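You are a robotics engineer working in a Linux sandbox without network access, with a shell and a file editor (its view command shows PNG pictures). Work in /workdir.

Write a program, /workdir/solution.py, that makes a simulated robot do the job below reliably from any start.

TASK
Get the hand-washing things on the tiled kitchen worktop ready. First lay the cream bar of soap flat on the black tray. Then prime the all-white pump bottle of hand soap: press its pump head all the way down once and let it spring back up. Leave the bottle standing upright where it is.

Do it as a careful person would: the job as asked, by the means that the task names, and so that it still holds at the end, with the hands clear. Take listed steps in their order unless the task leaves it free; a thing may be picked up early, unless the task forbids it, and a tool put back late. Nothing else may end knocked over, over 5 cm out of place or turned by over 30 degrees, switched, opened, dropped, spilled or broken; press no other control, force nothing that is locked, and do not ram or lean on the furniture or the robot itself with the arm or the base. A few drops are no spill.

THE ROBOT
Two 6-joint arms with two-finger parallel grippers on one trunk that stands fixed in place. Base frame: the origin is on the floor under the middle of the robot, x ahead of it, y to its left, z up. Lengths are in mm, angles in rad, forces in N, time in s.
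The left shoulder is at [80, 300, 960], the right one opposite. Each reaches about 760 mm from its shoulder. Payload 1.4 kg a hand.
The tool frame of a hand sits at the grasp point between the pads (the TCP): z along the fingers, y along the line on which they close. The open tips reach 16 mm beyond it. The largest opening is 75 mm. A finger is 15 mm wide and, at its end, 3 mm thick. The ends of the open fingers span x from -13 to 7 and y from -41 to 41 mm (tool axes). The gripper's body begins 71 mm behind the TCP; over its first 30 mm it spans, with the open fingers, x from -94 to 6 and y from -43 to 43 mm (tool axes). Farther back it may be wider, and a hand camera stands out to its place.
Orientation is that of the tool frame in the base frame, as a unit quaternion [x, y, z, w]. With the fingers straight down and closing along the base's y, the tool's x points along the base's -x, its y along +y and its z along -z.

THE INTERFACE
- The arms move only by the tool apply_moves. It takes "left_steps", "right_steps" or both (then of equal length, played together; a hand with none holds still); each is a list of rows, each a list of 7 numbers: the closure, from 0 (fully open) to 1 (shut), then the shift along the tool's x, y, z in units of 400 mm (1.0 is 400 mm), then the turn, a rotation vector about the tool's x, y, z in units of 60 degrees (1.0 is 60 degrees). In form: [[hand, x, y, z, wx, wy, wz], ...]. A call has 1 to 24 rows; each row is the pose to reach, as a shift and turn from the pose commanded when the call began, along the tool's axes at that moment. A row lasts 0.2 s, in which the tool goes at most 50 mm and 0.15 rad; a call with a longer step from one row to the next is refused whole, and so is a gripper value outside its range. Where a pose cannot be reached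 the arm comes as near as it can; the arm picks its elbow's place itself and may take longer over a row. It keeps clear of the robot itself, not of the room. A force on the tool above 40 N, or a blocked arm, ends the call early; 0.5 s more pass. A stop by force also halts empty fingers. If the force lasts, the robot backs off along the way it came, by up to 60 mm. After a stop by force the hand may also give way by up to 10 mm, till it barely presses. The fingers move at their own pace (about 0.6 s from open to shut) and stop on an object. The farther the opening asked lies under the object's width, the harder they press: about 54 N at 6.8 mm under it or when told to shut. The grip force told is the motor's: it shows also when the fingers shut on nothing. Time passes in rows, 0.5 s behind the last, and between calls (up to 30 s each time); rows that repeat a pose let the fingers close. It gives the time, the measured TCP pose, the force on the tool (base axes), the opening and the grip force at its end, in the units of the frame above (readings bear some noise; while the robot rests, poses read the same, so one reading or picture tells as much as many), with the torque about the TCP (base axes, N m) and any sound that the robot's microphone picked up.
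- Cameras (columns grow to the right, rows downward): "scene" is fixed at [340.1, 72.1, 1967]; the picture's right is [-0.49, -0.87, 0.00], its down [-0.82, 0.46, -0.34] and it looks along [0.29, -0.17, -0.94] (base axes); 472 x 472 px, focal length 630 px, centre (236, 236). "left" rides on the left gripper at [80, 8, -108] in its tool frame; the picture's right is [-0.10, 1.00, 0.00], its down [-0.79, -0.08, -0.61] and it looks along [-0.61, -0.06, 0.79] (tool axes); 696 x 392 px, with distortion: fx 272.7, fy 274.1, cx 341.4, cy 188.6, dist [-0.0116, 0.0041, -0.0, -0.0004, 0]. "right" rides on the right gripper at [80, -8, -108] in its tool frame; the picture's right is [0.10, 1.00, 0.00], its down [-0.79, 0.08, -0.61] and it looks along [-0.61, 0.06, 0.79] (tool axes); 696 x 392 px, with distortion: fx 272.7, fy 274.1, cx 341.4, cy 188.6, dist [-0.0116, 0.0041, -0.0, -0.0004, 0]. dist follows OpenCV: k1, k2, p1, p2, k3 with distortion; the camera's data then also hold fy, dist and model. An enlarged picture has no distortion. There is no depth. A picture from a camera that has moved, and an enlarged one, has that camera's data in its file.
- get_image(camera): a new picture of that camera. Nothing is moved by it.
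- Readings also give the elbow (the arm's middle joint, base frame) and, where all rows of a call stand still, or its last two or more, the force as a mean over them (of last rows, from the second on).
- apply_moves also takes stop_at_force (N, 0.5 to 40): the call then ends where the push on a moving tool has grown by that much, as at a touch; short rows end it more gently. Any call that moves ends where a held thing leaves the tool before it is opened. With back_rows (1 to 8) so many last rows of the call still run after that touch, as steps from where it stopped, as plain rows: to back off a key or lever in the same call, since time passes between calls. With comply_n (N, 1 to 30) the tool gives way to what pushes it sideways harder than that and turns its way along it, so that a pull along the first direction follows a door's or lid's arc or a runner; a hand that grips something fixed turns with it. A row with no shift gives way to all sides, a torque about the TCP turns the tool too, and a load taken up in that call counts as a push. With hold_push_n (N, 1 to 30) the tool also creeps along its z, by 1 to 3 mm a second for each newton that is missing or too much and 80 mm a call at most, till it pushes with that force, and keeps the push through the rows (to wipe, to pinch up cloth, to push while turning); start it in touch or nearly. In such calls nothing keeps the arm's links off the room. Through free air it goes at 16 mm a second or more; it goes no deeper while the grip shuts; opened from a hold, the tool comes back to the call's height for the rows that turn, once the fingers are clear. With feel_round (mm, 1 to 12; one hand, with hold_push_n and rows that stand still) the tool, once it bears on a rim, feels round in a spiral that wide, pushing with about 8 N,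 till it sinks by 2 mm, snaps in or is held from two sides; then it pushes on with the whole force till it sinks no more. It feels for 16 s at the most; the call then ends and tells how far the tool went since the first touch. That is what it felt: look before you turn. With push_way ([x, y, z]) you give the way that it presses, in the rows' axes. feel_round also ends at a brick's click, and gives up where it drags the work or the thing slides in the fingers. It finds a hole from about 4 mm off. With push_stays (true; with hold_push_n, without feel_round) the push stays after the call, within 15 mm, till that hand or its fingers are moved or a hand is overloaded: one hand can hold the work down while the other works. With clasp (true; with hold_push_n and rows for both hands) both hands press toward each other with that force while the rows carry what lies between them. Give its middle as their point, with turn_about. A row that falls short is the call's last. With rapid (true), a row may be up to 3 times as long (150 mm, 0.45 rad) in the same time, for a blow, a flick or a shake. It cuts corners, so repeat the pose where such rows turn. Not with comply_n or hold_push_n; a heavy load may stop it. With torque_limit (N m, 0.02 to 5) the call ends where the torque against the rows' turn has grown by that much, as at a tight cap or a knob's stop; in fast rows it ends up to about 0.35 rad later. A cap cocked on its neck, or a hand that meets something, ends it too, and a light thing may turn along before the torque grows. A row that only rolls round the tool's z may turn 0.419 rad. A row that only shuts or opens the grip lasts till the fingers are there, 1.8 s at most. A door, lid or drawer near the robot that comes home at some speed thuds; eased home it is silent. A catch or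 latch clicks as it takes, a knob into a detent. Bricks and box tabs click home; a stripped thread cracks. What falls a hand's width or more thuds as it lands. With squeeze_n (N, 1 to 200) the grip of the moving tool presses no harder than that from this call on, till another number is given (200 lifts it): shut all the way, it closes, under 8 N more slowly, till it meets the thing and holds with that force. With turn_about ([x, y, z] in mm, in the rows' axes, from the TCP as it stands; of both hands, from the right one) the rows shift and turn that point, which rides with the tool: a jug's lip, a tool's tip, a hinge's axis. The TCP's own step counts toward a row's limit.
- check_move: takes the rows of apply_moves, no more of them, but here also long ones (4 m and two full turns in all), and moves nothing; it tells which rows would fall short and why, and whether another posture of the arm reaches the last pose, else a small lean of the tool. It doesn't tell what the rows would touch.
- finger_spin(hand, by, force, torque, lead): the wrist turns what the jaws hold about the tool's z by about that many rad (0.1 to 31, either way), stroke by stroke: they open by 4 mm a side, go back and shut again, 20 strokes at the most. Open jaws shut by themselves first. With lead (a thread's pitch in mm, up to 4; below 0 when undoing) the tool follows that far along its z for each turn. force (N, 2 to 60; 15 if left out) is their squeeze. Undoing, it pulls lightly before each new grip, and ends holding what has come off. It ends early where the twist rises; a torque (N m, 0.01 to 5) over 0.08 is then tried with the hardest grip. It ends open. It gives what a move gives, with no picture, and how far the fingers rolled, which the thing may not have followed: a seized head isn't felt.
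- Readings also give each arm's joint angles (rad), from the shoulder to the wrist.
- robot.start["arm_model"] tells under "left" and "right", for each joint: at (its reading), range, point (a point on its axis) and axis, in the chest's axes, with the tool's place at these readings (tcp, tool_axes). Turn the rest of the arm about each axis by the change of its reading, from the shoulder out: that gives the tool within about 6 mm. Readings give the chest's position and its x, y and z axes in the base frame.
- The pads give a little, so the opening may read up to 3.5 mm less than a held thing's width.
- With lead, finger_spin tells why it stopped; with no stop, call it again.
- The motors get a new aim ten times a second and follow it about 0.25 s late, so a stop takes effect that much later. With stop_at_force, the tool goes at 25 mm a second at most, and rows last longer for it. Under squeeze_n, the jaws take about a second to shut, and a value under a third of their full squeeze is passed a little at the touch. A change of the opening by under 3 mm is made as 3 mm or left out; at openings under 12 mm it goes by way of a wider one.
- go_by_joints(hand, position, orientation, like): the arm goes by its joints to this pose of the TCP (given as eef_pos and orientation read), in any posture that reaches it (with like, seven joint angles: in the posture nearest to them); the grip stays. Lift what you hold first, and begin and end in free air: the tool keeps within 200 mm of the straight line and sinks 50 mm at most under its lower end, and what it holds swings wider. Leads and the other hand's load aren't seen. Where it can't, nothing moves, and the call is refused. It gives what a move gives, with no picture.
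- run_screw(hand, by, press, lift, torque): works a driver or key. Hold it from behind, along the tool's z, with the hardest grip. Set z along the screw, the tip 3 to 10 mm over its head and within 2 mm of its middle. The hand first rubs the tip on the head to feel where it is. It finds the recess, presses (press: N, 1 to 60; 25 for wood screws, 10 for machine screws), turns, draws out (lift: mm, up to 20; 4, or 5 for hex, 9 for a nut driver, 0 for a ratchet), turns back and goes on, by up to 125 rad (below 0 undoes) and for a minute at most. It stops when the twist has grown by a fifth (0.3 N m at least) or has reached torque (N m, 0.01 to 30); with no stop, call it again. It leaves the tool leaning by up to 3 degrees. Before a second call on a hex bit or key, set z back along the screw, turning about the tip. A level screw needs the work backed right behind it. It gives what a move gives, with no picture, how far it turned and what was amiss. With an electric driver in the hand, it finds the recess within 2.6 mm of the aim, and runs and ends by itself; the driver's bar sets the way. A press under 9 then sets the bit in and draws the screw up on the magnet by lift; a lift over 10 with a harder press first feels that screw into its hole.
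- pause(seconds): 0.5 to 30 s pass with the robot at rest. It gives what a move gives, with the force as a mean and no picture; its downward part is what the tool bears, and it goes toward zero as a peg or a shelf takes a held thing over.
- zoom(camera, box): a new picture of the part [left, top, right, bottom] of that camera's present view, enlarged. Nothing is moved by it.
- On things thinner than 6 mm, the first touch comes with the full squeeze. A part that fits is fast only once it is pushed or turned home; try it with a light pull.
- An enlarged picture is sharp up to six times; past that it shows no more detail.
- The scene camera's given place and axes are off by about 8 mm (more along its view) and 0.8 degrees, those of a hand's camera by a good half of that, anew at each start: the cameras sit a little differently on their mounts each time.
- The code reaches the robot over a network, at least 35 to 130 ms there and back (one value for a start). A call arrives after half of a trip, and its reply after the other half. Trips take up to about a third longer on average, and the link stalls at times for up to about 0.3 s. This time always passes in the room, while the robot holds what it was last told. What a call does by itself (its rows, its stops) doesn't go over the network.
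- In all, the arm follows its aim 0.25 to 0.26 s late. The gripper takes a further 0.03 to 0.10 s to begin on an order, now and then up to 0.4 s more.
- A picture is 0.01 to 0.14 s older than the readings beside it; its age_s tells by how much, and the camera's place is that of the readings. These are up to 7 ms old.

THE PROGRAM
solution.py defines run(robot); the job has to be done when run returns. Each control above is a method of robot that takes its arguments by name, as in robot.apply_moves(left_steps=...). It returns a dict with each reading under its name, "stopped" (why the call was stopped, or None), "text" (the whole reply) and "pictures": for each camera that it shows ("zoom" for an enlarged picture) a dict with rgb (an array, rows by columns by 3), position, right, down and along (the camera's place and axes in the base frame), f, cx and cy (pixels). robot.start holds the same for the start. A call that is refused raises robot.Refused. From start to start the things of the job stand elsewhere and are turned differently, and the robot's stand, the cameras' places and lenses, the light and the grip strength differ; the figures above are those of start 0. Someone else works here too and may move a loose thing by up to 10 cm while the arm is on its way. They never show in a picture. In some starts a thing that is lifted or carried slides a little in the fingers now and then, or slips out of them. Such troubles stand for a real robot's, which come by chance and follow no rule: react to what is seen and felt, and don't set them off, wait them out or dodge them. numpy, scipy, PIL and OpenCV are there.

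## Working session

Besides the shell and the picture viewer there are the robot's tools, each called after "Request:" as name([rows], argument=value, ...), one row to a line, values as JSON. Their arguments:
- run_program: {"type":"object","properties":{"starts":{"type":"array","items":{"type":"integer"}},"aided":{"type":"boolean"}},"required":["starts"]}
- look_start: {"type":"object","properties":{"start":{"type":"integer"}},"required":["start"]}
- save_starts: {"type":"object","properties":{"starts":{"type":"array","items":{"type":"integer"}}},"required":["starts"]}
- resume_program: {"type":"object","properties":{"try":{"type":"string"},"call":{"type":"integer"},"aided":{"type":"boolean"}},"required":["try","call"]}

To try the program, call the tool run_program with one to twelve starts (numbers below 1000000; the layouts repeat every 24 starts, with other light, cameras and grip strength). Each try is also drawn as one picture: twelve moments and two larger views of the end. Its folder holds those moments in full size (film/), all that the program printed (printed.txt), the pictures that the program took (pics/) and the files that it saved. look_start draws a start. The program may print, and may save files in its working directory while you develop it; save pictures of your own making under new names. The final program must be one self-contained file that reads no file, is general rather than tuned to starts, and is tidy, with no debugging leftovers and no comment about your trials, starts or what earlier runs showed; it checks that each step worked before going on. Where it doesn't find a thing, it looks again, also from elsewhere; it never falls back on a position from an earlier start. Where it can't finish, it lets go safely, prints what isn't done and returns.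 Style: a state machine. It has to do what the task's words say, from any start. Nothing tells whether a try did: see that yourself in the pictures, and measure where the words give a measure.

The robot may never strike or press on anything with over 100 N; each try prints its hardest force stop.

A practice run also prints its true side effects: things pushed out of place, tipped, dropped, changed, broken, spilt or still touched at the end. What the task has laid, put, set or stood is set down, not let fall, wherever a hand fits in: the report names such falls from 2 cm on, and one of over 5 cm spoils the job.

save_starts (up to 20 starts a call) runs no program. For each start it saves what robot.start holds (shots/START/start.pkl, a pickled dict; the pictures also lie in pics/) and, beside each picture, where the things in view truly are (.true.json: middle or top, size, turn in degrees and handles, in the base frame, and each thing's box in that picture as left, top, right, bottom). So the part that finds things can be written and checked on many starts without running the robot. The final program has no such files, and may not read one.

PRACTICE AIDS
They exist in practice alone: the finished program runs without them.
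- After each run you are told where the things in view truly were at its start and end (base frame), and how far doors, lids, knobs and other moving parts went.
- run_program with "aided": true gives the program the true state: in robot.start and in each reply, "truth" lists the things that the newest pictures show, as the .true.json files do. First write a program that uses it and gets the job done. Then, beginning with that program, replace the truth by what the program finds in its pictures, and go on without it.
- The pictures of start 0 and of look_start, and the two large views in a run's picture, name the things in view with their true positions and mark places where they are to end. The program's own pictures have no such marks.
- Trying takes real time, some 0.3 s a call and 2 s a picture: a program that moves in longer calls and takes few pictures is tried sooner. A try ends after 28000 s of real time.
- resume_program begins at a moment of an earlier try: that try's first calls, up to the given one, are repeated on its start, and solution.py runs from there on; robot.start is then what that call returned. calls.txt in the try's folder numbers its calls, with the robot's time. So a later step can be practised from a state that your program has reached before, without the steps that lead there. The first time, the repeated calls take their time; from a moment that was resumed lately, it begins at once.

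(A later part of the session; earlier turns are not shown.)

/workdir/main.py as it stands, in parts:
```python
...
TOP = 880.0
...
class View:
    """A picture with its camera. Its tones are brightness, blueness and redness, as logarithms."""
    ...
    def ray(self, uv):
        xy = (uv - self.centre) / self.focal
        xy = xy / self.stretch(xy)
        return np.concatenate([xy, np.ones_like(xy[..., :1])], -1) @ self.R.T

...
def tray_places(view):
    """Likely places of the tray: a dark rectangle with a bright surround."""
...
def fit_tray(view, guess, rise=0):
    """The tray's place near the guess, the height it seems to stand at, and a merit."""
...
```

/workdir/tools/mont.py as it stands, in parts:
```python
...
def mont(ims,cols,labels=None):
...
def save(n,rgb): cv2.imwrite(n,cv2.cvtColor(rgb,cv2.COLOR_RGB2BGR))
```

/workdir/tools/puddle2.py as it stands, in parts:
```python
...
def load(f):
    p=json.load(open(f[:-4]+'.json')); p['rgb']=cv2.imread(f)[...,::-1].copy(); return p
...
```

Request:
run_program(starts=[12000,12001,12002,12003,12004,12005,12006,12007,12008,12009,12010,12011])

```text
start 12000: the program ran to its end; ended at 276 s after 218 calls; force stops 0; side effects: none; picture: runs/093_start12000/film.png
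truly, at the start (base frame, mm): bar of soap middle [654.0, 75.0, 892.0], turned -56.0 degrees; tea tray top [729.0, -204.0, 885.0], turned 86.0 degrees; hand soap pump middle [732.0, -162.0, 1050.0], slid to -0.0 (shut 0.0, open 13.0); left burner knob middle [507.0, -430.0, 780.0], turned to -0.0 degrees (shut 0.0, open 150.0); rear burner knob middle [507.0, -430.0, 700.0], turned to 0.0 degrees (shut 0.0, open 150.0); lacquer tray middle [729.0, -204.0, 889.0], turned 86.0 degrees; hand soap bottle middle [732.0, -154.0, 957.0], turned -3.0 degrees; chopstick drawer middle [702.0, -61.0, 767.0], slid to 0.0 (shut 0.0, open 400.0); right sink cupboard door middle [523.0, 448.0, 505.0], turned to 0.0 degrees (shut 0.0, open 100.0); fish grill drawer middle [602.0, -655.0, 704.0], slid to 0.0 (shut 0.0, open 320.0)
truly, at the end (base frame, mm): bar of soap middle [688.0, -302.0, 897.0], turned -1.0 degrees; tea tray top [729.0, -204.0, 885.0], turned 86.0 degrees; hand soap pump middle [732.0, -162.0, 1050.0], slid to -0.0 (shut 0.0, open 13.0); left burner knob middle [507.0, -430.0, 780.0], turned to -0.0 degrees (shut 0.0, open 150.0); rear burner knob middle [507.0, -430.0, 700.0], turned to 0.0 degrees (shut 0.0, open 150.0); lacquer tray middle [729.0, -204.0, 889.0], turned 86.0 degrees; hand soap bottle middle [733.0, -154.0, 957.0], turned -4.0 degrees
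truly, parts that move: hand soap pump slides from 0 (shut) to 13 (open) mm: -0 at the start, -0 to 1.9 on the way, -0 at the end; left burner knob turns from 0 (shut) to 150 (open) degrees: -0 at the start, -0 to -0 on the way, -0 at the end; rear burner knob turns from 0 (shut) to 150 (open) degrees: 0 at the start, 0 to 0 on the way, 0 at the end; chopstick drawer slides from 0 (shut) to 400 (open) mm: 0 at the start, 0 to 0 on the way, 0 at the end; right sink cupboard door turns from 0 (shut) to 100 (open) degrees: 0 at the start, 0 to 0 on the way, 0 at the end; fish grill drawer slides from 0 (shut) to 320 (open) mm: 0 at the start, 0 to 0 on the way, 0 at the end
pick: the soap has been moved
carry: the right arm stopped in row 9 (right hand): the held thing left the tool; the commanded pose is now the measured one

start 12001: the program ran to its end; ended at 166 s after 141 calls; force stops 0; side effects: none; picture: runs/093_start12001/film.png
truly, at the start (base frame, mm): bar of soap middle [548.0, 132.0, 893.0], turned -11.0 degrees; tea tray top [726.0, -115.0, 885.0], turned -106.0 degrees; hand soap pump middle [715.0, -155.0, 1050.0], slid to -0.0 (shut 0.0, open 13.0); left burner knob middle [507.0, -430.0, 780.0], turned to 0.0 degrees (shut 0.0, open 150.0); rear burner knob middle [507.0, -430.0, 700.0], turned to -0.0 degrees (shut 0.0, open 150.0); hand soap bottle middle [712.0, -163.0, 957.0], turned 164.0 degrees; lacquer tray middle [726.0, -115.0, 889.0], turned -106.0 degrees; chopstick drawer middle [702.0, -61.0, 767.0], slid to 0.0 (shut 0.0, open 400.0); right sink cupboard door middle [523.0, 448.0, 505.0], turned to 0.0 degrees (shut 0.0, open 100.0); fish grill drawer middle [602.0, -655.0, 704.0], slid to 0.0 (shut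 0.0, open 320.0)
truly, at the end (base frame, mm): bar of soap middle [715.0, -43.0, 897.0], turned 20.0 degrees; tea tray top [726.0, -115.0, 885.0], turned -106.0 degrees; hand soap pump middle [715.0, -155.0, 1050.0], slid to -0.0 (shut 0.0, open 13.0); left burner knob middle [507.0, -430.0, 780.0], turned to 0.0 degrees (shut 0.0, open 150.0); rear burner knob middle [507.0, -430.0, 700.0], turned to -0.0 degrees (shut 0.0, open 150.0); hand soap bottle middle [712.0, -163.0, 957.0], turned 164.0 degrees; lacquer tray middle [726.0, -115.0, 889.0], turned -106.0 degrees
truly, parts that move: hand soap pump slides from 0 (shut) to 13 (open) mm: -0 at the start, -0 to 1.2 on the way, -0 at the end; left burner knob turns from 0 (shut) to 150 (open) degrees: 0 at the start, 0 to 0 on the way, 0 at the end; rear burner knob turns from 0 (shut) to 150 (open) degrees: -0 at the start, -0 to -0 on the way, -0 at the end; chopstick drawer slides from 0 (shut) to 400 (open) mm: 0 at the start, 0 to 0 on the way, 0 at the end; right sink cupboard door turns from 0 (shut) to 100 (open) degrees: 0 at the start, 0 to 0 on the way, 0 at the end; fish grill drawer slides from 0 (shut) to 320 (open) mm: 0 at the start, 0 to 0 on the way, 0 at the end

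start 12002: the program ran to its end; ended at 187 s after 143 calls; force stops 0; side effects: none; picture: runs/093_start12002/film.png
truly, at the start (base frame, mm): bar of soap middle [627.0, 86.0, 892.0], turned -134.0 degrees; tea tray top [636.0, -260.0, 886.0], turned -77.0 degrees; hand soap pump middle [646.0, -301.0, 1051.0], slid to -0.0 (shut 0.0, open 13.0); left burner knob middle [507.0, -430.0, 780.0], turned to -0.0 degrees (shut 0.0, open 150.0); lacquer tray middle [636.0, -260.0, 890.0], turned -77.0 degrees; rear burner knob middle [507.0, -430.0, 700.0], turned to -0.0 degrees (shut 0.0, open 150.0); hand soap bottle middle [647.0, -309.0, 957.0], turned -167.0 degrees; chopstick drawer middle [702.0, -61.0, 767.0], slid to 0.0 (shut 0.0, open 400.0); right sink cupboard door middle [523.0, 448.0, 505.0], turned to 0.0 degrees (shut 0.0, open 100.0); fish grill drawer middle [602.0, -655.0, 704.0], slid to 0.0 (shut 0.0, open 320.0)
truly, at the end (base frame, mm): bar of soap middle [658.0, -152.0, 897.0], turned -166.0 degrees; tea tray top [636.0, -260.0, 886.0], turned -77.0 degrees; hand soap pump middle [647.0, -300.0, 1051.0], slid to -0.0 (shut 0.0, open 13.0); left burner knob middle [507.0, -430.0, 780.0], turned to -0.0 degrees (shut 0.0, open 150.0); hand soap bottle middle [648.0, -308.0, 957.0], turned -167.0 degrees; lacquer tray middle [636.0, -260.0, 890.0], turned -77.0 degrees; rear burner knob middle [507.0, -430.0, 700.0], turned to -0.0 degrees (shut 0.0, open 150.0)
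truly, parts that move: hand soap pump slides from 0 (shut) to 13 (open) mm: -0 at the start, -0 to 1.4 on the way, -0 at the end; left burner knob turns from 0 (shut) to 150 (open) degrees: -0 at the start, -0 to -0 on the way, -0 at the end; rear burner knob turns from 0 (shut) to 150 (open) degrees: -0 at the start, -0 to -0 on the way, -0 at the end; chopstick drawer slides from 0 (shut) to 400 (open) mm: 0 at the start, 0 to 0 on the way, 0 at the end; right sink cupboard door turns from 0 (shut) to 100 (open) degrees: 0 at the start, 0 to 0 on the way, 0 at the end; fish grill drawer slides from 0 (shut) to 320 (open) mm: 0 at the start, 0 to 0 on the way, 0 at the end; right burner knob turns from 0 (shut) to 150 (open) degrees: -0 at the start, -0 to -0 on the way, -0 at the end; fish grill knob turns from 0 (shut) to 150 (open) degrees: -0 at the start, -0 to -0 on the way, -0 at the end
drag: the right arm stopped in row 9 (right hand): the arm was blocked (hand on something outside); the commanded pose is now the measured one

start 12003: the program ran to its end; ended at 216 s after 190 calls; force stops 0; side effects: none; picture: runs/093_start12003/film.png
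truly, at the start (base frame, mm): bar of soap middle [633.0, 73.0, 892.0], turned 159.0 degrees; tea tray top [655.0, -214.0, 885.0], turned -99.0 degrees; hand soap pump middle [648.0, -255.0, 1050.0], slid to -0.0 (shut 0.0, open 13.0); left burner knob middle [507.0, -430.0, 780.0], turned to 0.0 degrees (shut 0.0, open 150.0); rear burner knob middle [507.0, -430.0, 700.0], turned to -0.0 degrees (shut 0.0, open 150.0); hand soap bottle middle [647.0, -263.0, 957.0], turned 171.0 degrees; lacquer tray middle [655.0, -214.0, 889.0], turned -99.0 degrees; chopstick drawer middle [702.0, -61.0, 767.0], slid to 0.0 (shut 0.0, open 400.0); right sink cupboard door middle [523.0, 448.0, 505.0], turned to 0.0 degrees (shut 0.0, open 100.0)
truly, at the end (base frame, mm): bar of soap middle [646.0, -113.0, 897.0], turned 176.0 degrees; tea tray top [655.0, -214.0, 885.0], turned -99.0 degrees; hand soap pump middle [649.0, -255.0, 1050.0], slid to -0.0 (shut 0.0, open 13.0); left burner knob middle [507.0, -430.0, 780.0], turned to 0.0 degrees (shut 0.0, open 150.0); hand soap bottle middle [647.0, -263.0, 957.0], turned 171.0 degrees; rear burner knob middle [507.0, -430.0, 700.0], turned to -0.0 degrees (shut 0.0, open 150.0); lacquer tray middle [655.0, -214.0, 889.0], turned -99.0 degrees
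truly, parts that move: hand soap pump slides from 0 (shut) to 13 (open) mm: -0 at the start, -0 to 1.7 on the way, -0 at the end; left burner knob turns from 0 (shut) to 150 (open) degrees: 0 at the start, 0 to 0 on the way, 0 at the end; rear burner knob turns from 0 (shut) to 150 (open) degrees: -0 at the start, -0 to -0 on the way, -0 at the end; chopstick drawer slides from 0 (shut) to 400 (open) mm: 0 at the start, 0 to 0 on the way, 0 at the end; right sink cupboard door turns from 0 (shut) to 100 (open) degrees: 0 at the start, 0 to 0 on the way, 0 at the end; fish grill drawer slides from 0 (shut) to 320 (open) mm: 0 at the start, 0 to 0 on the way, 0 at the end
pick: the soap has been moved

start 12004: the program ran to its end; ended at 142 s after 120 calls; force stops 0; side effects: none; picture: runs/093_start12004/film.png
truly, at the start (base frame, mm): bar of soap middle [648.0, 49.0, 892.0], turned 23.0 degrees; tea tray top [637.0, -198.0, 886.0], turned -61.0 degrees; hand soap pump middle [658.0, -234.0, 1051.0], slid to -0.0 (shut 0.0, open 13.0); left burner knob middle [507.0, -430.0, 780.0], turned to -0.0 degrees (shut 0.0, open 150.0); rear burner knob middle [507.0, -430.0, 700.0], turned to 0.0 degrees (shut 0.0, open 150.0); lacquer tray middle [637.0, -198.0, 890.0], turned -61.0 degrees; hand soap bottle middle [662.0, -242.0, 957.0], turned -150.0 degrees; chopstick drawer middle [702.0, -61.0, 767.0], slid to 0.0 (shut 0.0, open 400.0); right sink cupboard door middle [523.0, 448.0, 505.0], turned to 0.0 degrees (shut 0.0, open 100.0); fish grill drawer middle [602.0, -655.0, 704.0], slid to 0.0 (shut 0.0, open 320.0)
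truly, at the end (base frame, mm): bar of soap middle [573.0, -151.0, 898.0], turned -39.0 degrees; tea tray top [637.0, -198.0, 886.0], turned -60.0 degrees; hand soap pump middle [658.0, -234.0, 1051.0], slid to -0.0 (shut 0.0, open 13.0); left burner knob middle [507.0, -430.0, 780.0], turned to -0.0 degrees (shut 0.0, open 150.0); hand soap bottle middle [662.0, -242.0, 957.0], turned -150.0 degrees; lacquer tray middle [637.0, -198.0, 890.0], turned -60.0 degrees; rear burner knob middle [507.0, -430.0, 700.0], turned to 0.0 degrees (shut 0.0, open 150.0)
truly, parts that move: hand soap pump slides from 0 (shut) to 13 (open) mm: -0 at the start, -0 to 1.7 on the way, -0 at the end; left burner knob turns from 0 (shut) to 150 (open) degrees: -0 at the start, -0 to -0 on the way, -0 at the end; rear burner knob turns from 0 (shut) to 150 (open) degrees: 0 at the start, 0 to 0 on the way, 0 at the end; chopstick drawer slides from 0 (shut) to 400 (open) mm: 0 at the start, 0 to 0 on the way, 0 at the end; right sink cupboard door turns from 0 (shut) to 100 (open) degrees: 0 at the start, 0 to 0 on the way, 0 at the end; fish grill drawer slides from 0 (shut) to 320 (open) mm: 0 at the start, 0 to 0 on the way, 0 at the end

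start 12005: the program ran to its end; ended at 459 s after 567 calls; force stops 0; side effects: none; picture: runs/093_start12005/film.png
truly, at the start (base frame, mm): bar of soap middle [551.0, 111.0, 893.0], turned 147.0 degrees; tea tray top [652.0, -134.0, 886.0], turned 30.0 degrees; hand soap pump middle [689.0, -113.0, 1051.0], slid to -0.0 (shut 0.0, open 13.0); left burner knob middle [507.0, -430.0, 780.0], turned to 0.0 degrees (shut 0.0, open 150.0); rear burner knob middle [507.0, -430.0, 700.0], turned to -0.0 degrees (shut 0.0, open 150.0); lacquer tray middle [652.0, -134.0, 890.0], turned 30.0 degrees; hand soap bottle middle [695.0, -109.0, 957.0], turned -60.0 degrees; chopstick drawer middle [702.0, -61.0, 767.0], slid to 0.0 (shut 0.0, open 400.0); right sink cupboard door middle [523.0, 448.0, 505.0], turned to 0.0 degrees (shut 0.0, open 100.0); fish grill drawer middle [602.0, -655.0, 704.0], slid to 0.0 (shut 0.0, open 320.0)
truly, at the end (base frame, mm): bar of soap middle [551.0, 111.0, 893.0], turned 147.0 degrees; tea tray top [652.0, -134.0, 886.0], turned 30.0 degrees; hand soap pump middle [689.0, -113.0, 1051.0], slid to -0.0 (shut 0.0, open 13.0); left burner knob middle [507.0, -430.0, 780.0], turned to 0.0 degrees (shut 0.0, open 150.0); rear burner knob middle [507.0, -430.0, 700.0], turned to -0.0 degrees (shut 0.0, open 150.0); lacquer tray middle [652.0, -134.0, 890.0], turned 30.0 degrees; hand soap bottle middle [695.0, -109.0, 957.0], turned -60.0 degrees
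truly, parts that move: hand soap pump slides from 0 (shut) to 13 (open) mm: -0 at the start, -0 to -0 on the way, -0 at the end; left burner knob turns from 0 (shut) to 150 (open) degrees: 0 at the start, 0 to 0 on the way, 0 at the end; rear burner knob turns from 0 (shut) to 150 (open) degrees: -0 at the start, -0 to -0 on the way, -0 at the end; chopstick drawer slides from 0 (shut) to 400 (open) mm: 0 at the start, 0 to 0 on the way, 0 at the end; right sink cupboard door turns from 0 (shut) to 100 (open) degrees: 0 at the start, 0 to 0 on the way, 0 at the end; fish grill drawer slides from 0 (shut) to 320 (open) mm: 0 at the start, 0 to 0 on the way, 0 at the end
survey: no upright bottle is in sight
survey: no upright bottle is in sight
survey: no upright bottle is in sight
calibrate: no upright bottle is in sight
survey: the tray is not in sight
calibrate: no upright bottle is in sight
survey: the tray is not in sight
calibrate: no upright bottle is in sight
survey: the tray is not in sight
calibrate: no upright bottle is in sight
survey: the tray is not in sight
calibrate: no upright bottle is in sight
survey: the tray is not in sight
calibrate: no upright bottle is in sight
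survey: the tray is not in sight
calibrate: no upright bottle is in sight
survey: the tray is not in sight
calibrate: no upright bottle is in sight
survey: the tray is not in sight
calibrate: no upright bottle is in sight
survey: the tray is not in sight
Not done: the soap is not known to lie flat on the tray.
Not done: the pump is not known to be primed.

start 12006: the program ran to its end; ended at 258 s after 211 calls; force stops 0; side effects: none; picture: runs/093_start12006/film.png
truly, at the start (base frame, mm): bar of soap middle [663.0, 4.0, 892.0], turned -63.0 degrees; tea tray top [630.0, -183.0, 886.0], turned 175.0 degrees; hand soap pump middle [589.0, -179.0, 1051.0], slid to -0.0 (shut 0.0, open 13.0); left burner knob middle [507.0, -430.0, 780.0], turned to -0.0 degrees (shut 0.0, open 150.0); hand soap bottle middle [580.0, -178.0, 958.0], turned 85.0 degrees; rear burner knob middle [507.0, -430.0, 700.0], turned to 0.0 degrees (shut 0.0, open 150.0); lacquer tray middle [630.0, -183.0, 890.0], turned 175.0 degrees; chopstick drawer middle [702.0, -61.0, 767.0], slid to 0.0 (shut 0.0, open 400.0); right sink cupboard door middle [523.0, 448.0, 505.0], turned to 0.0 degrees (shut 0.0, open 100.0); fish grill drawer middle [602.0, -655.0, 704.0], slid to 0.0 (shut 0.0, open 320.0)
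truly, at the end (base frame, mm): bar of soap middle [546.0, -121.0, 898.0], turned -2.0 degrees; tea tray top [630.0, -183.0, 886.0], turned 175.0 degrees; hand soap pump middle [589.0, -179.0, 1051.0], slid to -0.0 (shut 0.0, open 13.0); left burner knob middle [507.0, -430.0, 780.0], turned to -0.0 degrees (shut 0.0, open 150.0); hand soap bottle middle [580.0, -178.0, 958.0], turned 84.0 degrees; lacquer tray middle [630.0, -183.0, 890.0], turned 175.0 degrees; rear burner knob middle [507.0, -430.0, 700.0], turned to 0.0 degrees (shut 0.0, open 150.0)
truly, parts that move: hand soap pump slides from 0 (shut) to 13 (open) mm: -0 at the start, -0 to 1.5 on the way, -0 at the end; left burner knob turns from 0 (shut) to 150 (open) degrees: -0 at the start, -0 to -0 on the way, -0 at the end; rear burner knob turns from 0 (shut) to 150 (open) degrees: 0 at the start, 0 to 0 on the way, 0 at the end; chopstick drawer slides from 0 (shut) to 400 (open) mm: 0 at the start, 0 to 0 on the way, 0 at the end; right sink cupboard door turns from 0 (shut) to 100 (open) degrees: 0 at the start, 0 to 0 on the way, 0 at the end; fish grill drawer slides from 0 (shut) to 320 (open) mm: 0 at the start, 0 to 0 on the way, 0 at the end
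carry: the left arm stopped in row 9 (left hand): the held thing left the tool; the commanded pose is now the measured one
carry: the left arm stopped in row 9 (left hand): the held thing left the tool; the commanded pose is now the measured one
pick: the soap has been moved

start 12007: the program ran to its end; ended at 119 s after 112 calls; force stops 0; side effects: none; picture: runs/093_start12007/film.png
truly, at the start (base frame, mm): bar of soap middle [662.0, 118.0, 892.0], turned -5.0 degrees; tea tray top [701.0, -107.0, 885.0], turned -91.0 degrees; hand soap pump middle [700.0, -149.0, 1050.0], slid to -0.0 (shut 0.0, open 13.0); left burner knob middle [507.0, -430.0, 780.0], turned to 0.0 degrees (shut 0.0, open 150.0); rear burner knob middle [507.0, -430.0, 700.0], turned to 0.0 degrees (shut 0.0, open 150.0); hand soap bottle middle [700.0, -157.0, 957.0], turned 179.0 degrees; lacquer tray middle [701.0, -107.0, 889.0], turned -91.0 degrees; chopstick drawer middle [702.0, -61.0, 767.0], slid to 0.0 (shut 0.0, open 400.0); right sink cupboard door middle [523.0, 448.0, 505.0], turned to 0.0 degrees (shut 0.0, open 100.0); fish grill drawer middle [602.0, -655.0, 704.0], slid to 0.0 (shut 0.0, open 320.0)
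truly, at the end (base frame, mm): bar of soap middle [668.0, -15.0, 897.0], turned -27.0 degrees; tea tray top [701.0, -107.0, 885.0], turned -91.0 degrees; hand soap pump middle [700.0, -149.0, 1050.0], slid to -0.0 (shut 0.0, open 13.0); left burner knob middle [507.0, -430.0, 780.0], turned to 0.0 degrees (shut 0.0, open 150.0); rear burner knob middle [507.0, -430.0, 700.0], turned to 0.0 degrees (shut 0.0, open 150.0); hand soap bottle middle [700.0, -157.0, 957.0], turned 179.0 degrees; lacquer tray middle [701.0, -107.0, 889.0], turned -91.0 degrees
truly, parts that move: hand soap pump slides from 0 (shut) to 13 (open) mm: -0 at the start, -0 to 2.8 on the way, -0 at the end; left burner knob turns from 0 (shut) to 150 (open) degrees: 0 at the start, 0 to 0 on the way, 0 at the end; rear burner knob turns from 0 (shut) to 150 (open) degrees: 0 at the start, 0 to 0 on the way, 0 at the end; chopstick drawer slides from 0 (shut) to 400 (open) mm: 0 at the start, 0 to 0 on the way, 0 at the end; right sink cupboard door turns from 0 (shut) to 100 (open) degrees: 0 at the start, 0 to 0 on the way, 0 at the end; fish grill drawer slides from 0 (shut) to 320 (open) mm: 0 at the start, 0 to 0 on the way, 0 at the end

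start 12008: the program ran to its end; ended at 216 s after 181 calls; force stops 0; side effects: none; picture: runs/093_start12008/film.png
truly, at the start (base frame, mm): bar of soap middle [769.0, 171.0, 892.0], turned -94.0 degrees; tea tray top [623.0, -199.0, 886.0], turned -55.0 degrees; hand soap pump middle [648.0, -233.0, 1051.0], slid to -0.0 (shut 0.0, open 13.0); left burner knob middle [507.0, -430.0, 780.0], turned to -0.0 degrees (shut 0.0, open 150.0); lacquer tray middle [623.0, -199.0, 890.0], turned -55.0 degrees; rear burner knob middle [507.0, -430.0, 700.0], turned to 0.0 degrees (shut 0.0, open 150.0); hand soap bottle middle [652.0, -240.0, 957.0], turned -145.0 degrees; chopstick drawer middle [702.0, -61.0, 767.0], slid to 0.0 (shut 0.0, open 400.0); right sink cupboard door middle [523.0, 448.0, 505.0], turned to 0.0 degrees (shut 0.0, open 100.0); fish grill drawer middle [602.0, -655.0, 704.0], slid to 0.0 (shut 0.0, open 320.0)
truly, at the end (base frame, mm): bar of soap middle [603.0, -102.0, 898.0], turned -127.0 degrees; tea tray top [623.0, -199.0, 886.0], turned -55.0 degrees; hand soap pump middle [648.0, -233.0, 1051.0], slid to -0.0 (shut 0.0, open 13.0); left burner knob middle [507.0, -430.0, 780.0], turned to -0.0 degrees (shut 0.0, open 150.0); hand soap bottle middle [652.0, -240.0, 958.0], turned -145.0 degrees; lacquer tray middle [623.0, -199.0, 890.0], turned -55.0 degrees; rear burner knob middle [507.0, -430.0, 700.0], turned to 0.0 degrees (shut 0.0, open 150.0)
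truly, parts that move: hand soap pump slides from 0 (shut) to 13 (open) mm: -0 at the start, -0 to 1.6 on the way, -0 at the end; left burner knob turns from 0 (shut) to 150 (open) degrees: -0 at the start, -0 to -0 on the way, -0 at the end; rear burner knob turns from 0 (shut) to 150 (open) degrees: 0 at the start, 0 to 0 on the way, 0 at the end; chopstick drawer slides from 0 (shut) to 400 (open) mm: 0 at the start, 0 to 0 on the way, 0 at the end; right sink cupboard door turns from 0 (shut) to 100 (open) degrees: 0 at the start, 0 to 0 on the way, 0 at the end; fish grill drawer slides from 0 (shut) to 320 (open) mm: 0 at the start, 0 to 0 on the way, 0 at the end

start 12009: the program ran to its end; ended at 253 s after 200 calls; force stops 0; side effects: none; picture: runs/093_start12009/film.png
truly, at the start (base frame, mm): bar of soap middle [769.0, -13.0, 892.0], turned -118.0 degrees; tea tray top [644.0, -248.0, 885.0], turned 88.0 degrees; hand soap pump middle [645.0, -206.0, 1050.0], slid to -0.0 (shut 0.0, open 13.0); left burner knob middle [507.0, -430.0, 780.0], turned to 0.0 degrees (shut 0.0, open 150.0); rear burner knob middle [507.0, -430.0, 700.0], turned to 0.0 degrees (shut 0.0, open 150.0); lacquer tray middle [644.0, -248.0, 889.0], turned 88.0 degrees; hand soap bottle middle [645.0, -198.0, 957.0], turned -1.0 degrees; chopstick drawer middle [702.0, -61.0, 767.0], slid to 0.0 (shut 0.0, open 400.0); right sink cupboard door middle [523.0, 448.0, 505.0], turned to 0.0 degrees (shut 0.0, open 100.0); fish grill drawer middle [602.0, -655.0, 704.0], slid to 0.0 (shut 0.0, open 320.0)
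truly, at the end (base frame, mm): bar of soap middle [630.0, -293.0, 897.0], turned -172.0 degrees; tea tray top [644.0, -248.0, 885.0], turned 88.0 degrees; hand soap pump middle [645.0, -206.0, 1050.0], slid to -0.0 (shut 0.0, open 13.0); left burner knob middle [507.0, -430.0, 780.0], turned to 0.0 degrees (shut 0.0, open 150.0); lacquer tray middle [644.0, -248.0, 889.0], turned 88.0 degrees; hand soap bottle middle [645.0, -198.0, 957.0], turned -2.0 degrees; rear burner knob middle [507.0, -430.0, 700.0], turned to 0.0 degrees (shut 0.0, open 150.0)
truly, parts that move: hand soap pump slides from 0 (shut) to 13 (open) mm: -0 at the start, -0 to 1.8 on the way, -0 at the end; left burner knob turns from 0 (shut) to 150 (open) degrees: 0 at the start, 0 to 0 on the way, 0 at the end; rear burner knob turns from 0 (shut) to 150 (open) degrees: 0 at the start, 0 to 0 on the way, 0 at the end; chopstick drawer slides from 0 (shut) to 400 (open) mm: 0 at the start, 0 to 0 on the way, 0 at the end; right sink cupboard door turns from 0 (shut) to 100 (open) degrees: 0 at the start, 0 to 0 on the way, 0 at the end; fish grill drawer slides from 0 (shut) to 320 (open) mm: 0 at the start, 0 to 0 on the way, 0 at the end
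drag: the finger has slipped off the soap
carry: the soap has slid in the fingers
recover: the right arm stopped in row 6 (right hand): the held thing left the tool; the commanded pose is now the measured one

start 12010: the program ran to its end; ended at 269 s after 216 calls; force stops 0; side effects: none; picture: runs/093_start12010/film.png
truly, at the start (base frame, mm): bar of soap middle [688.0, 63.0, 892.0], turned 122.0 degrees; hand soap pump middle [657.0, -245.0, 1050.0], slid to -0.0 (shut 0.0, open 13.0); left burner knob middle [507.0, -430.0, 780.0], turned to -0.0 degrees (shut 0.0, open 150.0); rear burner knob middle [507.0, -430.0, 700.0], turned to 0.0 degrees (shut 0.0, open 150.0); hand soap bottle middle [654.0, -237.0, 957.0], turned 21.0 degrees; lacquer tray middle [672.0, -284.0, 889.0], turned 111.0 degrees; chopstick drawer middle [702.0, -61.0, 767.0], slid to 0.0 (shut 0.0, open 400.0); right sink cupboard door middle [523.0, 448.0, 505.0], turned to 0.0 degrees (shut 0.0, open 100.0); fish grill drawer middle [602.0, -655.0, 704.0], slid to 0.0 (shut 0.0, open 320.0)
truly, at the end (base frame, mm): bar of soap middle [665.0, -360.0, 897.0], turned -174.0 degrees; tea tray top [672.0, -284.0, 885.0], turned 111.0 degrees; hand soap pump middle [657.0, -245.0, 1050.0], slid to -0.0 (shut 0.0, open 13.0); left burner knob middle [507.0, -430.0, 780.0], turned to -0.0 degrees (shut 0.0, open 150.0); hand soap bottle middle [654.0, -237.0, 957.0], turned 21.0 degrees; lacquer tray middle [672.0, -284.0, 889.0], turned 111.0 degrees; rear burner knob middle [507.0, -430.0, 700.0], turned to 0.0 degrees (shut 0.0, open 150.0)
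truly, parts that move: hand soap pump slides from 0 (shut) to 13 (open) mm: -0 at the start, -0 to 1.5 on the way, -0 at the end; left burner knob turns from 0 (shut) to 150 (open) degrees: -0 at the start, -0 to -0 on the way, -0 at the end; rear burner knob turns from 0 (shut) to 150 (open) degrees: 0 at the start, 0 to 0 on the way, 0 at the end; chopstick drawer slides from 0 (shut) to 400 (open) mm: 0 at the start, 0 to 0 on the way, 0 at the end; right sink cupboard door turns from 0 (shut) to 100 (open) degrees: 0 at the start, 0 to 0 on the way, 0 at the end; fish grill drawer slides from 0 (shut) to 320 (open) mm: 0 at the start, 0 to 0 on the way, 0 at the end
pick: the soap has been moved
carry: the right arm stopped in row 24 (right hand): the held thing left the tool; the commanded pose is now the measured one

start 12011: the program ran to its end; ended at 205 s after 172 calls; force stops 0; side effects: none; picture: runs/093_start12011/film.png
truly, at the start (base frame, mm): bar of soap middle [679.0, 39.0, 892.0], turned 127.0 degrees; tea tray top [636.0, -213.0, 886.0], turned -6.0 degrees; hand soap pump middle [678.0, -218.0, 1051.0], slid to -0.0 (shut 0.0, open 13.0); left burner knob middle [507.0, -430.0, 780.0], turned to 0.0 degrees (shut 0.0, open 150.0); rear burner knob middle [507.0, -430.0, 700.0], turned to 0.0 degrees (shut 0.0, open 150.0); lacquer tray middle [636.0, -213.0, 890.0], turned -6.0 degrees; hand soap bottle middle [686.0, -219.0, 957.0], turned -96.0 degrees; chopstick drawer middle [702.0, -61.0, 767.0], slid to 0.0 (shut 0.0, open 400.0); right sink cupboard door middle [523.0, 448.0, 505.0], turned to 0.0 degrees (shut 0.0, open 100.0); fish grill drawer middle [602.0, -655.0, 704.0], slid to 0.0 (shut 0.0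, open 320.0)
truly, at the end (base frame, mm): bar of soap middle [591.0, -157.0, 898.0], turned 174.0 degrees; tea tray top [636.0, -213.0, 886.0], turned -6.0 degrees; hand soap pump middle [678.0, -218.0, 1051.0], slid to -0.0 (shut 0.0, open 13.0); left burner knob middle [507.0, -430.0, 780.0], turned to 0.0 degrees (shut 0.0, open 150.0); lacquer tray middle [636.0, -213.0, 890.0], turned -6.0 degrees; rear burner knob middle [507.0, -430.0, 700.0], turned to 0.0 degrees (shut 0.0, open 150.0); hand soap bottle middle [686.0, -218.0, 957.0], turned -96.0 degrees
truly, parts that move: hand soap pump slides from 0 (shut) to 13 (open) mm: -0 at the start, -0 to 0.7 on the way, -0 at the end; left burner knob turns from 0 (shut) to 150 (open) degrees: 0 at the start, 0 to 0 on the way, 0 at the end; rear burner knob turns from 0 (shut) to 150 (open) degrees: 0 at the start, 0 to 0 on the way, 0 at the end; chopstick drawer slides from 0 (shut) to 400 (open) mm: 0 at the start, 0 to 0 on the way, 0 at the end; right sink cupboard door turns from 0 (shut) to 100 (open) degrees: 0 at the start, 0 to 0 on the way, 0 at the end; fish grill drawer slides from 0 (shut) to 320 (open) mm: 0 at the start, 0 to 0 on the way, 0 at the end
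```

```bash
cd /workdir && ls runs/093_start12005/pics | head -30; ls runs/093_start12005/pics | wc -l; head -30 runs/093_start12005/calls.txt | cut -c1-150; cat tools/mont.py | head -30; sed -n '/^def bottle_places/,/^def soap_places/p' parts/p2_vision.py
```

```text
000_left.json
000_left.png
000_right.json
000_right.png
000_scene.json
000_scene.png
003_left.json
003_left.png
005_right.json
005_right.png
006_scene.json
006_scene.png
007_zoom.json
007_zoom.png
008_zoom.json
008_zoom.png
009_scene.json
009_scene.png
010_zoom.json
010_zoom.png
011_zoom.json
011_zoom.png
012_zoom.json
012_zoom.png
013_zoom.json
013_zoom.png
014_zoom.json
014_zoom.png
015_zoom.json
015_zoom.png
858
1 1.4 s apply_moves
2 2.7 s go_by_joints
3 2.8 s get_image
4 4.3 s go_by_joints
5 4.4 s get_image
6 4.6 s get_image
7 5.3 s zoom
8 5.5 s zoom
9 5.6 s get_image
10 6.3 s zoom
11 6.4 s zoom
12 6.7 s zoom
13 7.0 s zoom
14 7.3 s zoom
15 7.6 s zoom
16 7.7 s zoom
17 7.8 s zoom
18 7.9 s zoom
19 8.0 s zoom
20 8.1 s zoom
21 11.0 s apply_moves
22 11.1 s get_image
23 11.6 s zoom
24 11.8 s zoom
25 11.9 s zoom
26 14.5 s apply_moves
27 14.6 s get_image
28 15.2 s zoom
29 15.3 s zoom
30 15.4 s zoom
import pickle,sys,numpy as np,cv2
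def mont(ims,cols,labels=None):
    h=max(i.shape[0] for i in ims); w=max(i.shape[1] for i in ims)
    rows=(len(ims)+cols-1)//cols
    M=np.zeros((rows*h,cols*w,3),np.uint8)
    for k,i in enumerate(ims):
        i=np.ascontiguousarray(i).copy()
        if labels is not None: cv2.putText(i,str(labels[k]),(4,18),0,0.6,(255,0,255),2)
        M[k//cols*h:k//cols*h+i.shape[0],k%cols*w:k%cols*w+i.shape[1]]=i
    return M
def save(n,rgb): cv2.imwrite(n,cv2.cvtColor(rgb,cv2.COLOR_RGB2BGR))
def bottle_places(view, tray):
    """Likely places of the bottle on and round the tray, found by shifting its outline about some anchors."""
    anchors, steps = ground(44.0, TRAY_FLOOR).reshape(-1, 3), np.arange(-20, 21, 4.0)
    anchors = anchors[outside(local(tray, anchors), TRAY_HALF, TRAY_CORNER) < 70]
    shifts, yaws = np.transpose(combinations(steps, steps, [0])), np.arange(4) * np.pi / 8
    scale = view.scale(np.r_[tray[:2], TOP])
    tones, scores = blur(view.tones, 2 * scale), np.zeros((len(yaws), len(anchors), len(shifts)))
    for j, anchor in enumerate(anchors):
        merit, middle = bottle_merit(view, tray, anchor + shifts), anchor + BOTTLE_HEIGHT / 2 * UP
        for i, yaw in enumerate(yaws):
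            uv, normals = silhouette(view, BOTTLE_SHAPE, np.r_[anchor[:2], yaw], TRAY_FLOOR)
            if len(uv) > 50:
                uv = uv[::3] + (view.project(middle + shifts) - view.project(middle))[:, None]
                scores[i, j] = merit(*(sample(tones, uv + d * scale * normals[::3]) for d in (-6.5, -3, 3))).mean(1)
    return peaks(scores, anchors[:, None] + shifts, yaws, 3, 35)


def fit_bottle(view, tray, guess):
    """The bottle's place near the guess, and a merit."""
    offsets = [-6, 0, 6], [-6, 0, 6], np.arange(0, 90, 15) * DEG, [0]
    place, _, merit = fit_outline(view, BOTTLE_SHAPE, np.r_[guess, TRAY_FLOOR], bottle_merit(view, tray, guess),
                                  (5, 5, 0.1, 0), offsets, (3.5, 2.2))
    return place, merit


def fit_pump(view, head, yaw):
    """The middle of the pump head's top as a hand's camera sees it near the given point, and a merit.

    The spout points across one of the sides of the bottle, which is turned by yaw.
    """
    scale, turns, sizes = view.scale(head), np.arange(4) * np.pi / 2, [1]
    for gap, reach in (2.0, 21), (1.2, 5), (0.8, 2):
        steps = np.arange(-reach, reach + 0.1, 0.6 * gap)
        tones, shifts = blur(view.tones, scale * gap / 2), np.transpose(combinations(steps, steps))
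        trials = []
        for spout, size in itertools.product(yaw + turns, sizes):
            point = view.p + (head - view.p) / size
            uv, normals = silhouette(view, NEAR_BOTTLE_SHAPE, np.r_[point[:2], spout], point[2] - PUMP_HEIGHT)
            if len(uv) < 40:
                return head, 0.0
            uv = uv + scale * shifts[:, None]
            inner, outer = (sample(tones, uv + side * scale * gap * normals) for side in (-1, 1))
            odd = inner - np.median(inner, -2, keepdims=True)
            odd[..., 0] = np.minimum(odd[..., 0] + 0.5, 0) / 2
            merits = ((contrast(inner, outer) - np.tanh((odd ** 2).sum(-1) / 0.15 ** 2)) * view.shows(uv)).mean(1)
            merits -= (shifts ** 2).sum(1) / 60 ** 2
            trials.append((merits.max(), spout, point, shifts[merits.argmax()]))
        merit, yaw, point, shift = max(trials, key=lambda trial: trial[0])
        ray = view.ray(view.project(point) + scale * shift)
        head = view.p + ray * np.linalg.norm(point - view.p) / np.linalg.norm(ray)
        turns, sizes = np.array([-0.07, 0, 0.07]), [0.96, 1, 1.04]
    return head, merit
```

```bash
cd /workdir && sed -n '/^def fit_outline/,$p' parts/p2_vision.py | sed -n '14,200p'
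```

```text
        def loss(step, start):
            state = start.copy()
            state[free] += step * spread[free] * share
            uv, normals = silhouette(view, shape, state[:3], state[3])
            if len(uv) < 20:
                return 0.0
            return -np.mean(merit(*sample(tones, uv + np.multiply.outer([-gap - 3.5 * scale, -gap, gap], normals))))

        simplex = np.vstack([np.zeros(len(free)), np.eye(len(free))])
        fits = []
        for state in sorted(states, key=lambda s: loss(simplex[0], s))[:keep]:
            found = minimize(loss, simplex[0], (state,), 'Nelder-Mead',
                             options=dict(initial_simplex=simplex, xatol=0.06, fatol=1))
            state[free] += found.x * spread[free] * share
            fits.append((found.fun, state))
        least, state = min(fits, key=lambda fit: fit[0])
        states = [state]
    return state[:3], state[3], -least


def contrast(inner, outer):
    """How clearly two sets of tones differ, from 0 to 1."""
    return np.tanh(np.linalg.norm((inner - outer) * [5, 10, 10], axis=-1))


def paleness(view):
    """Judges from 0 to 1 whether tones are paler than the tray and its shadows in this view."""
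    dim = np.percentile(view.tones[::4, ::4, 0], [3, 97]) @ [0.65, 0.35]
    return lambda tones: np.clip((tones[..., 0] - dim) / 0.3, 0, 1)


def tray_places(view):
    """Likely places of the tray: a dark rectangle with a bright surround."""
    points = ground(4.0, TRAY_RIM)
    tones, seen = view.plan(points)
    dark = np.where(seen, tones[..., 0] < np.percentile(tones[seen, 0], 85) - 0.85, 0.5).astype(np.float32)
    yaws = np.arange(0, 180, 4) * DEG
    scores = []
    for yaw in yaws:
        core, inner, outer = (stencil(TRAY_HALF, TRAY_CORNER, yaw, 4.0, grow) for grow in (-25, 0, 20))
        scores.append(mean_under(dark, core) + mean_under(dark, inner - core) - 2 * mean_under(dark, outer - inner))
    return peaks(scores, points, yaws, 2, 80)


def fit_tray(view, guess, rise=0):
    """The tray's place near the guess, the height it seems to stand at, and a merit."""
    def merit(deep, inner, outer):
        return np.tanh((outer - inner)[:, 0])

    matt = view.without_glints(5 * view.scale(np.r_[guess[:2], TOP]))
    offsets = [-7, 0, 7], [-7, 0, 7], [0], np.unique([-rise, 0, rise])
    return fit_outline(matt, TRAY_SHAPE, np.r_[guess, TOP], merit, (5, 5, 0.04, rise), offsets)


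def tile_tones(view):
    """The usual brightness and blueness of the tiles."""
    tones = view.tones[::4, ::4, :2].reshape(-1, 2)
    return np.median(tones[tones[:, 0] > np.percentile(tones[:, 0], 92) - 0.3], 0)


def soap_places(view):
    """Likely places of the soap: a bright, even patch, as yellow as most tiles and with a darker edge."""
    bright, usual = tile_tones(view)
    points = ground(2.0, TOP + SOAP_HEIGHT - 5)
    rows, columns = np.nonzero(view.shows(view.project(points)))
    points = points[rows.min():rows.max() + 1, columns.min():columns.max() + 1]
    tones, seen = view.plan(points)
    tones = blur(tones, 0.8)
    yaws = np.arange(0, 180, 15) * DEG
    scores = []
    for yaw in yaws:
        core, whole = (stencil(SOAP_HALF, SOAP_CORNER, yaw, 2.0, grow) for grow in (-4, 2))
        mean = mean_under(tones, core)
        spread = np.sqrt(np.maximum(mean_under(tones ** 2, core) - mean ** 2, 0))
        shade = np.minimum(mean[..., 0] - mean_under(tones[..., 0], whole - core), 0.17)
        odd = np.maximum(np.abs(mean[..., 1] - usual + 0.02) - 0.08, 0) + np.maximum(bright - 0.1 - mean[..., 0], 0) / 2
        scores.append(0.2 * (shade - odd - mean_under(1 - seen.astype(np.float32), core)) - spread @ [0.1, 1, 0.5])
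    return peaks(scores, points, yaws, 2, 50)


def fit_soap(view, guess, base, shift=5.0):
    """The soap's place near the guess, and a merit: a smooth top that, on tiles, darkens toward a clear outline."""
    pale = paleness(view)

    def merit(deep, inner, outer):
        if base == TRAY_FLOOR:
            return pale(np.minimum(deep, inner + 0.3)) * contrast(inner, outer) - 0.25
        shade = (deep - inner) @ [1, 1, 0]
        uneven = (3 * np.maximum(shade - 0.55, 0)) ** 2 + ((inner[:, 1] - np.median(inner[:, 1])) / 0.2) ** 2
        return 0.4 * contrast(inner, outer) + 0.6 * np.tanh(10 * shade) - np.tanh(uneven)

    offsets = np.outer([shift, shift, 0.15], [-1, 0, 1])
    place, _, merit = fit_outline(view, SOAP_SHAPE, np.r_[guess, base], merit, (5, 5, 0.1, 0), (*offsets, [0]))
    top = np.dstack(np.broadcast_arrays(np.arange(-29.0, 30)[:, None], np.arange(-16, 17), base + SOAP_HEIGHT - 2))
    tones, seen = view.plan(placed(place, top))
    return place, merit - 25 * np.abs(detail(tones[..., 1], seen, 1.2, 4)).sum() / max(seen.sum(), 1)


def fit_held_soap(view):
    """How far below the origin the soap's underside is, seen end on: a clear outline round an even, matt face."""
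    scale = view.scale(np.zeros(3))
    tones = blur(view.tones, 0.8 * scale)
    end = np.transpose(combinations([-36], np.arange(-16, 17), np.arange(5, 20)))

    def merit(offset):
        uv, normals = silhouette(view, SOAP_SHAPE, offset * [1, 1, 0], offset[2])
        inner, outer = (sample(tones, uv + side * 1.2 * scale * normals) for side in (-1, 1))
        face = sample(tones, view.project(end + offset))
        return contrast(inner, outer).mean() - 4 * face[:, 1:].std(0).sum() - max(face[:, 0].mean() - 5.2, 0)

    return -max(np.transpose(combinations([-5, 0, 5], [-1.5, 0, 1.5], np.arange(-28, 5))), key=merit)[2]


def bottle_merit(view, tray, places):
    """Judges a bottle's outline: pale within and whiter than without, or any edge where the tray may shine."""
    pale = paleness(view)
    on_tray = outside(local(tray, places), TRAY_HALF, TRAY_CORNER)[..., None] < -10

    def merit(deep, inner, outer):
        step = inner - outer
        edge = np.maximum(step @ [1, 4, 0], 0) + 4 * on_tray * np.abs(step[..., 0])
        return pale(np.minimum(deep, inner + 0.3)) * np.tanh(edge)

    return merit


def bottle_places(view, tray):
    """Likely places of the bottle on and round the tray, found by shifting its outline about some anchors."""
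    anchors, steps = ground(44.0, TRAY_FLOOR).reshape(-1, 3), np.arange(-20, 21, 4.0)
    anchors = anchors[outside(local(tray, anchors), TRAY_HALF, TRAY_CORNER) < 70]
    shifts, yaws = np.transpose(combinations(steps, steps, [0])), np.arange(4) * np.pi / 8
    scale = view.scale(np.r_[tray[:2], TOP])
    tones, scores = blur(view.tones, 2 * scale), np.zeros((len(yaws), len(anchors), len(shifts)))
    for j, anchor in enumerate(anchors):
        merit, middle = bottle_merit(view, tray, anchor + shifts), anchor + BOTTLE_HEIGHT / 2 * UP
        for i, yaw in enumerate(yaws):
            uv, normals = silhouette(view, BOTTLE_SHAPE, np.r_[anchor[:2], yaw], TRAY_FLOOR)
            if len(uv) > 50:
                uv = uv[::3] + (view.project(middle + shifts) - view.project(middle))[:, None]
                scores[i, j] = merit(*(sample(tones, uv + d * scale * normals[::3]) for d in (-6.5, -3, 3))).mean(1)
    return peaks(scores, anchors[:, None] + shifts, yaws, 3, 35)


def fit_bottle(view, tray, guess):
    """The bottle's place near the guess, and a merit."""
    offsets = [-6, 0, 6], [-6, 0, 6], np.arange(0, 90, 15) * DEG, [0]
    place, _, merit = fit_outline(view, BOTTLE_SHAPE, np.r_[guess, TRAY_FLOOR], bottle_merit(view, tray, guess),
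                                  (5, 5, 0.1, 0), offsets, (3.5, 2.2))
    return place, merit


def fit_pump(view, head, yaw):
    """The middle of the pump head's top as a hand's camera sees it near the given point, and a merit.

    The spout points across one of the sides of the bottle, which is turned by yaw.
    """
    scale, turns, sizes = view.scale(head), np.arange(4) * np.pi / 2, [1]
    for gap, reach in (2.0, 21), (1.2, 5), (0.8, 2):
        steps = np.arange(-reach, reach + 0.1, 0.6 * gap)
        tones, shifts = blur(view.tones, scale * gap / 2), np.transpose(combinations(steps, steps))
        trials = []
        for spout, size in itertools.product(yaw + turns, sizes):
            point = view.p + (head - view.p) / size
            uv, normals = silhouette(view, NEAR_BOTTLE_SHAPE, np.r_[point[:2], spout], point[2] - PUMP_HEIGHT)
            if len(uv) < 40:
                return head, 0.0
            uv = uv + scale * shifts[:, None]
            inner, outer = (sample(tones, uv + side * scale * gap * normals) for side in (-1, 1))
            odd = inner - np.median(inner, -2, keepdims=True)
            odd[..., 0] = np.minimum(odd[..., 0] + 0.5, 0) / 2
            merits = ((contrast(inner, outer) - np.tanh((odd ** 2).sum(-1) / 0.15 ** 2)) * view.shows(uv)).mean(1)
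            merits -= (shifts ** 2).sum(1) / 60 ** 2
            trials.append((merits.max(), spout, point, shifts[merits.argmax()]))
        merit, yaw, point, shift = max(trials, key=lambda trial: trial[0])
        ray = view.ray(view.project(point) + scale * shift)
        head = view.p + ray * np.linalg.norm(point - view.p) / np.linalg.norm(ray)
        turns, sizes = np.array([-0.07, 0, 0.07]), [0.96, 1, 1.04]
    return head, merit
```

```bash
cd /workdir && python3 - <<'EOF'
import sys; sys.path.insert(0,'tools')
from mont import *
from PIL import Image
d='runs/093_start12005/pics/'
ims=[np.array(Image.open(d+n).convert('RGB').resize((400,400))) for n in('009_scene.png','011_zoom.png','012_zoom.png')]
save('view/f12005.png',mont(ims,3,['009','011','012']))
EOF
```

```text
(no output)
```

View /workdir/view/f12005.png

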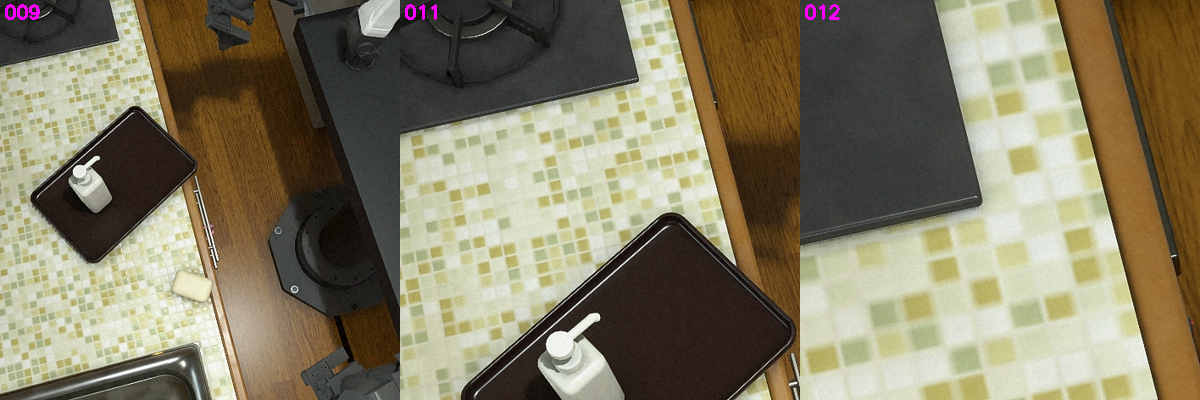

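```bash
cd /workdir && cat > tools/f12005.py <<'EOF'
import sys,json; sys.path.insert(0,'/workdir')
from main import *
from PIL import Image
np.set_printoptions(precision=2,suppress=True)
def pic(d,n):
    j=json.load(open(d+n+'.json')); j['rgb']=np.array(Image.open(d+n+'.png').convert('RGB')); return j
if __name__=='__main__':
    d='/workdir/runs/093_start12005/pics/'
    print(open(d+'006_scene.json').read())
    for n in('006_scene','009_scene'):
        v=View(pic(d,n))
        for s,g in tray_places(v):
            p,h,m=fit_tray(v,g); print(n,round(float(s),2),g,p,h,round(float(m),2))
    for n in ('007_zoom','008_zoom','010_zoom'):
        j=pic(d,n); v=View(j); r=v.ray(v.size/2.0); print(n,v.p+r*(TOP-v.p[2])/r[2])
EOF
python3 tools/f12005.py; cat tools/traytest2.py | head -50
```

```text
{"position": [579.7, 239.2, 1945.1], "right": [-0.9714, 0.2374, 0.0], "down": [0.2272, 0.9299, -0.2892], "along": [-0.0686, -0.2809, -0.9573], "f": 637.9, "cx": 236.0, "cy": 236.0, "age_s": 0.04}
006_scene 1.53 [ 664.   -148.      0.56] [ 664.06 -147.01    0.54] 880.0 0.67
006_scene 0.96 [ 740. -560.    0.] [ 740.77 -568.38    0.01] 880.0 0.72
009_scene 1.53 [ 664.   -148.      0.56] [ 664.1  -147.19    0.54] 880.0 0.67
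009_scene 0.95 [ 740. -560.    0.] [ 740.75 -568.24    0.01] 880.0 0.72
007_zoom [ 697.83 -409.97  880.  ]
008_zoom [ 694.05 -403.43  880.  ]
010_zoom [ 698.06 -410.38  880.  ]
import sys,pickle,time
sys.path.insert(0,'/workdir')
from main import *
S=pickle.load(open('trayset.pkl','rb')); R=np.load('traytest.npy'); p=R[:,5:7].mean(1); h=(1-np.median(p)/p)*R[:,7]
out=[]; rng=np.random.default_rng(0)
for (s,(P,T)),h0 in zip(sorted(S.items()),h):
    v=View(P); g=max((fit_tray(v,g) for _,g in tray_places(v)),key=lambda f:f[2])[0]
    t=time.time(); pl,hh,m=fit_tray(v,g,rise=15); t=time.time()-t
    w=v.moved(v.p+v.R[:,2]*(hh-TOP)/-v.R[2,2],v.R)
    g=max((fit_tray(w,g) for _,g in tray_places(w)),key=lambda f:f[2])[0]
    fits=[fit_tray(w,g+rng.normal(0,1,3)*[4,4,.02])[0] for _ in range(4)]
    out.append([s,hh-TOP-h0,m,max(shift(f,g) for f in fits),t])
O=np.array(out); e=O[:,1]-np.median(O[:,1]); np.set_printoptions(precision=2,suppress=True)
print('median',np.median(O[:,1]),'extremes',np.sort(e)[[0,1,2,-3,-2,-1]],'least merits',np.sort(O[:,2])[:4],'refit spread',np.sort(O[:,3])[-5:],O[np.argsort(O[:,3])[-3:],0],'time',O[:,4].mean())
```

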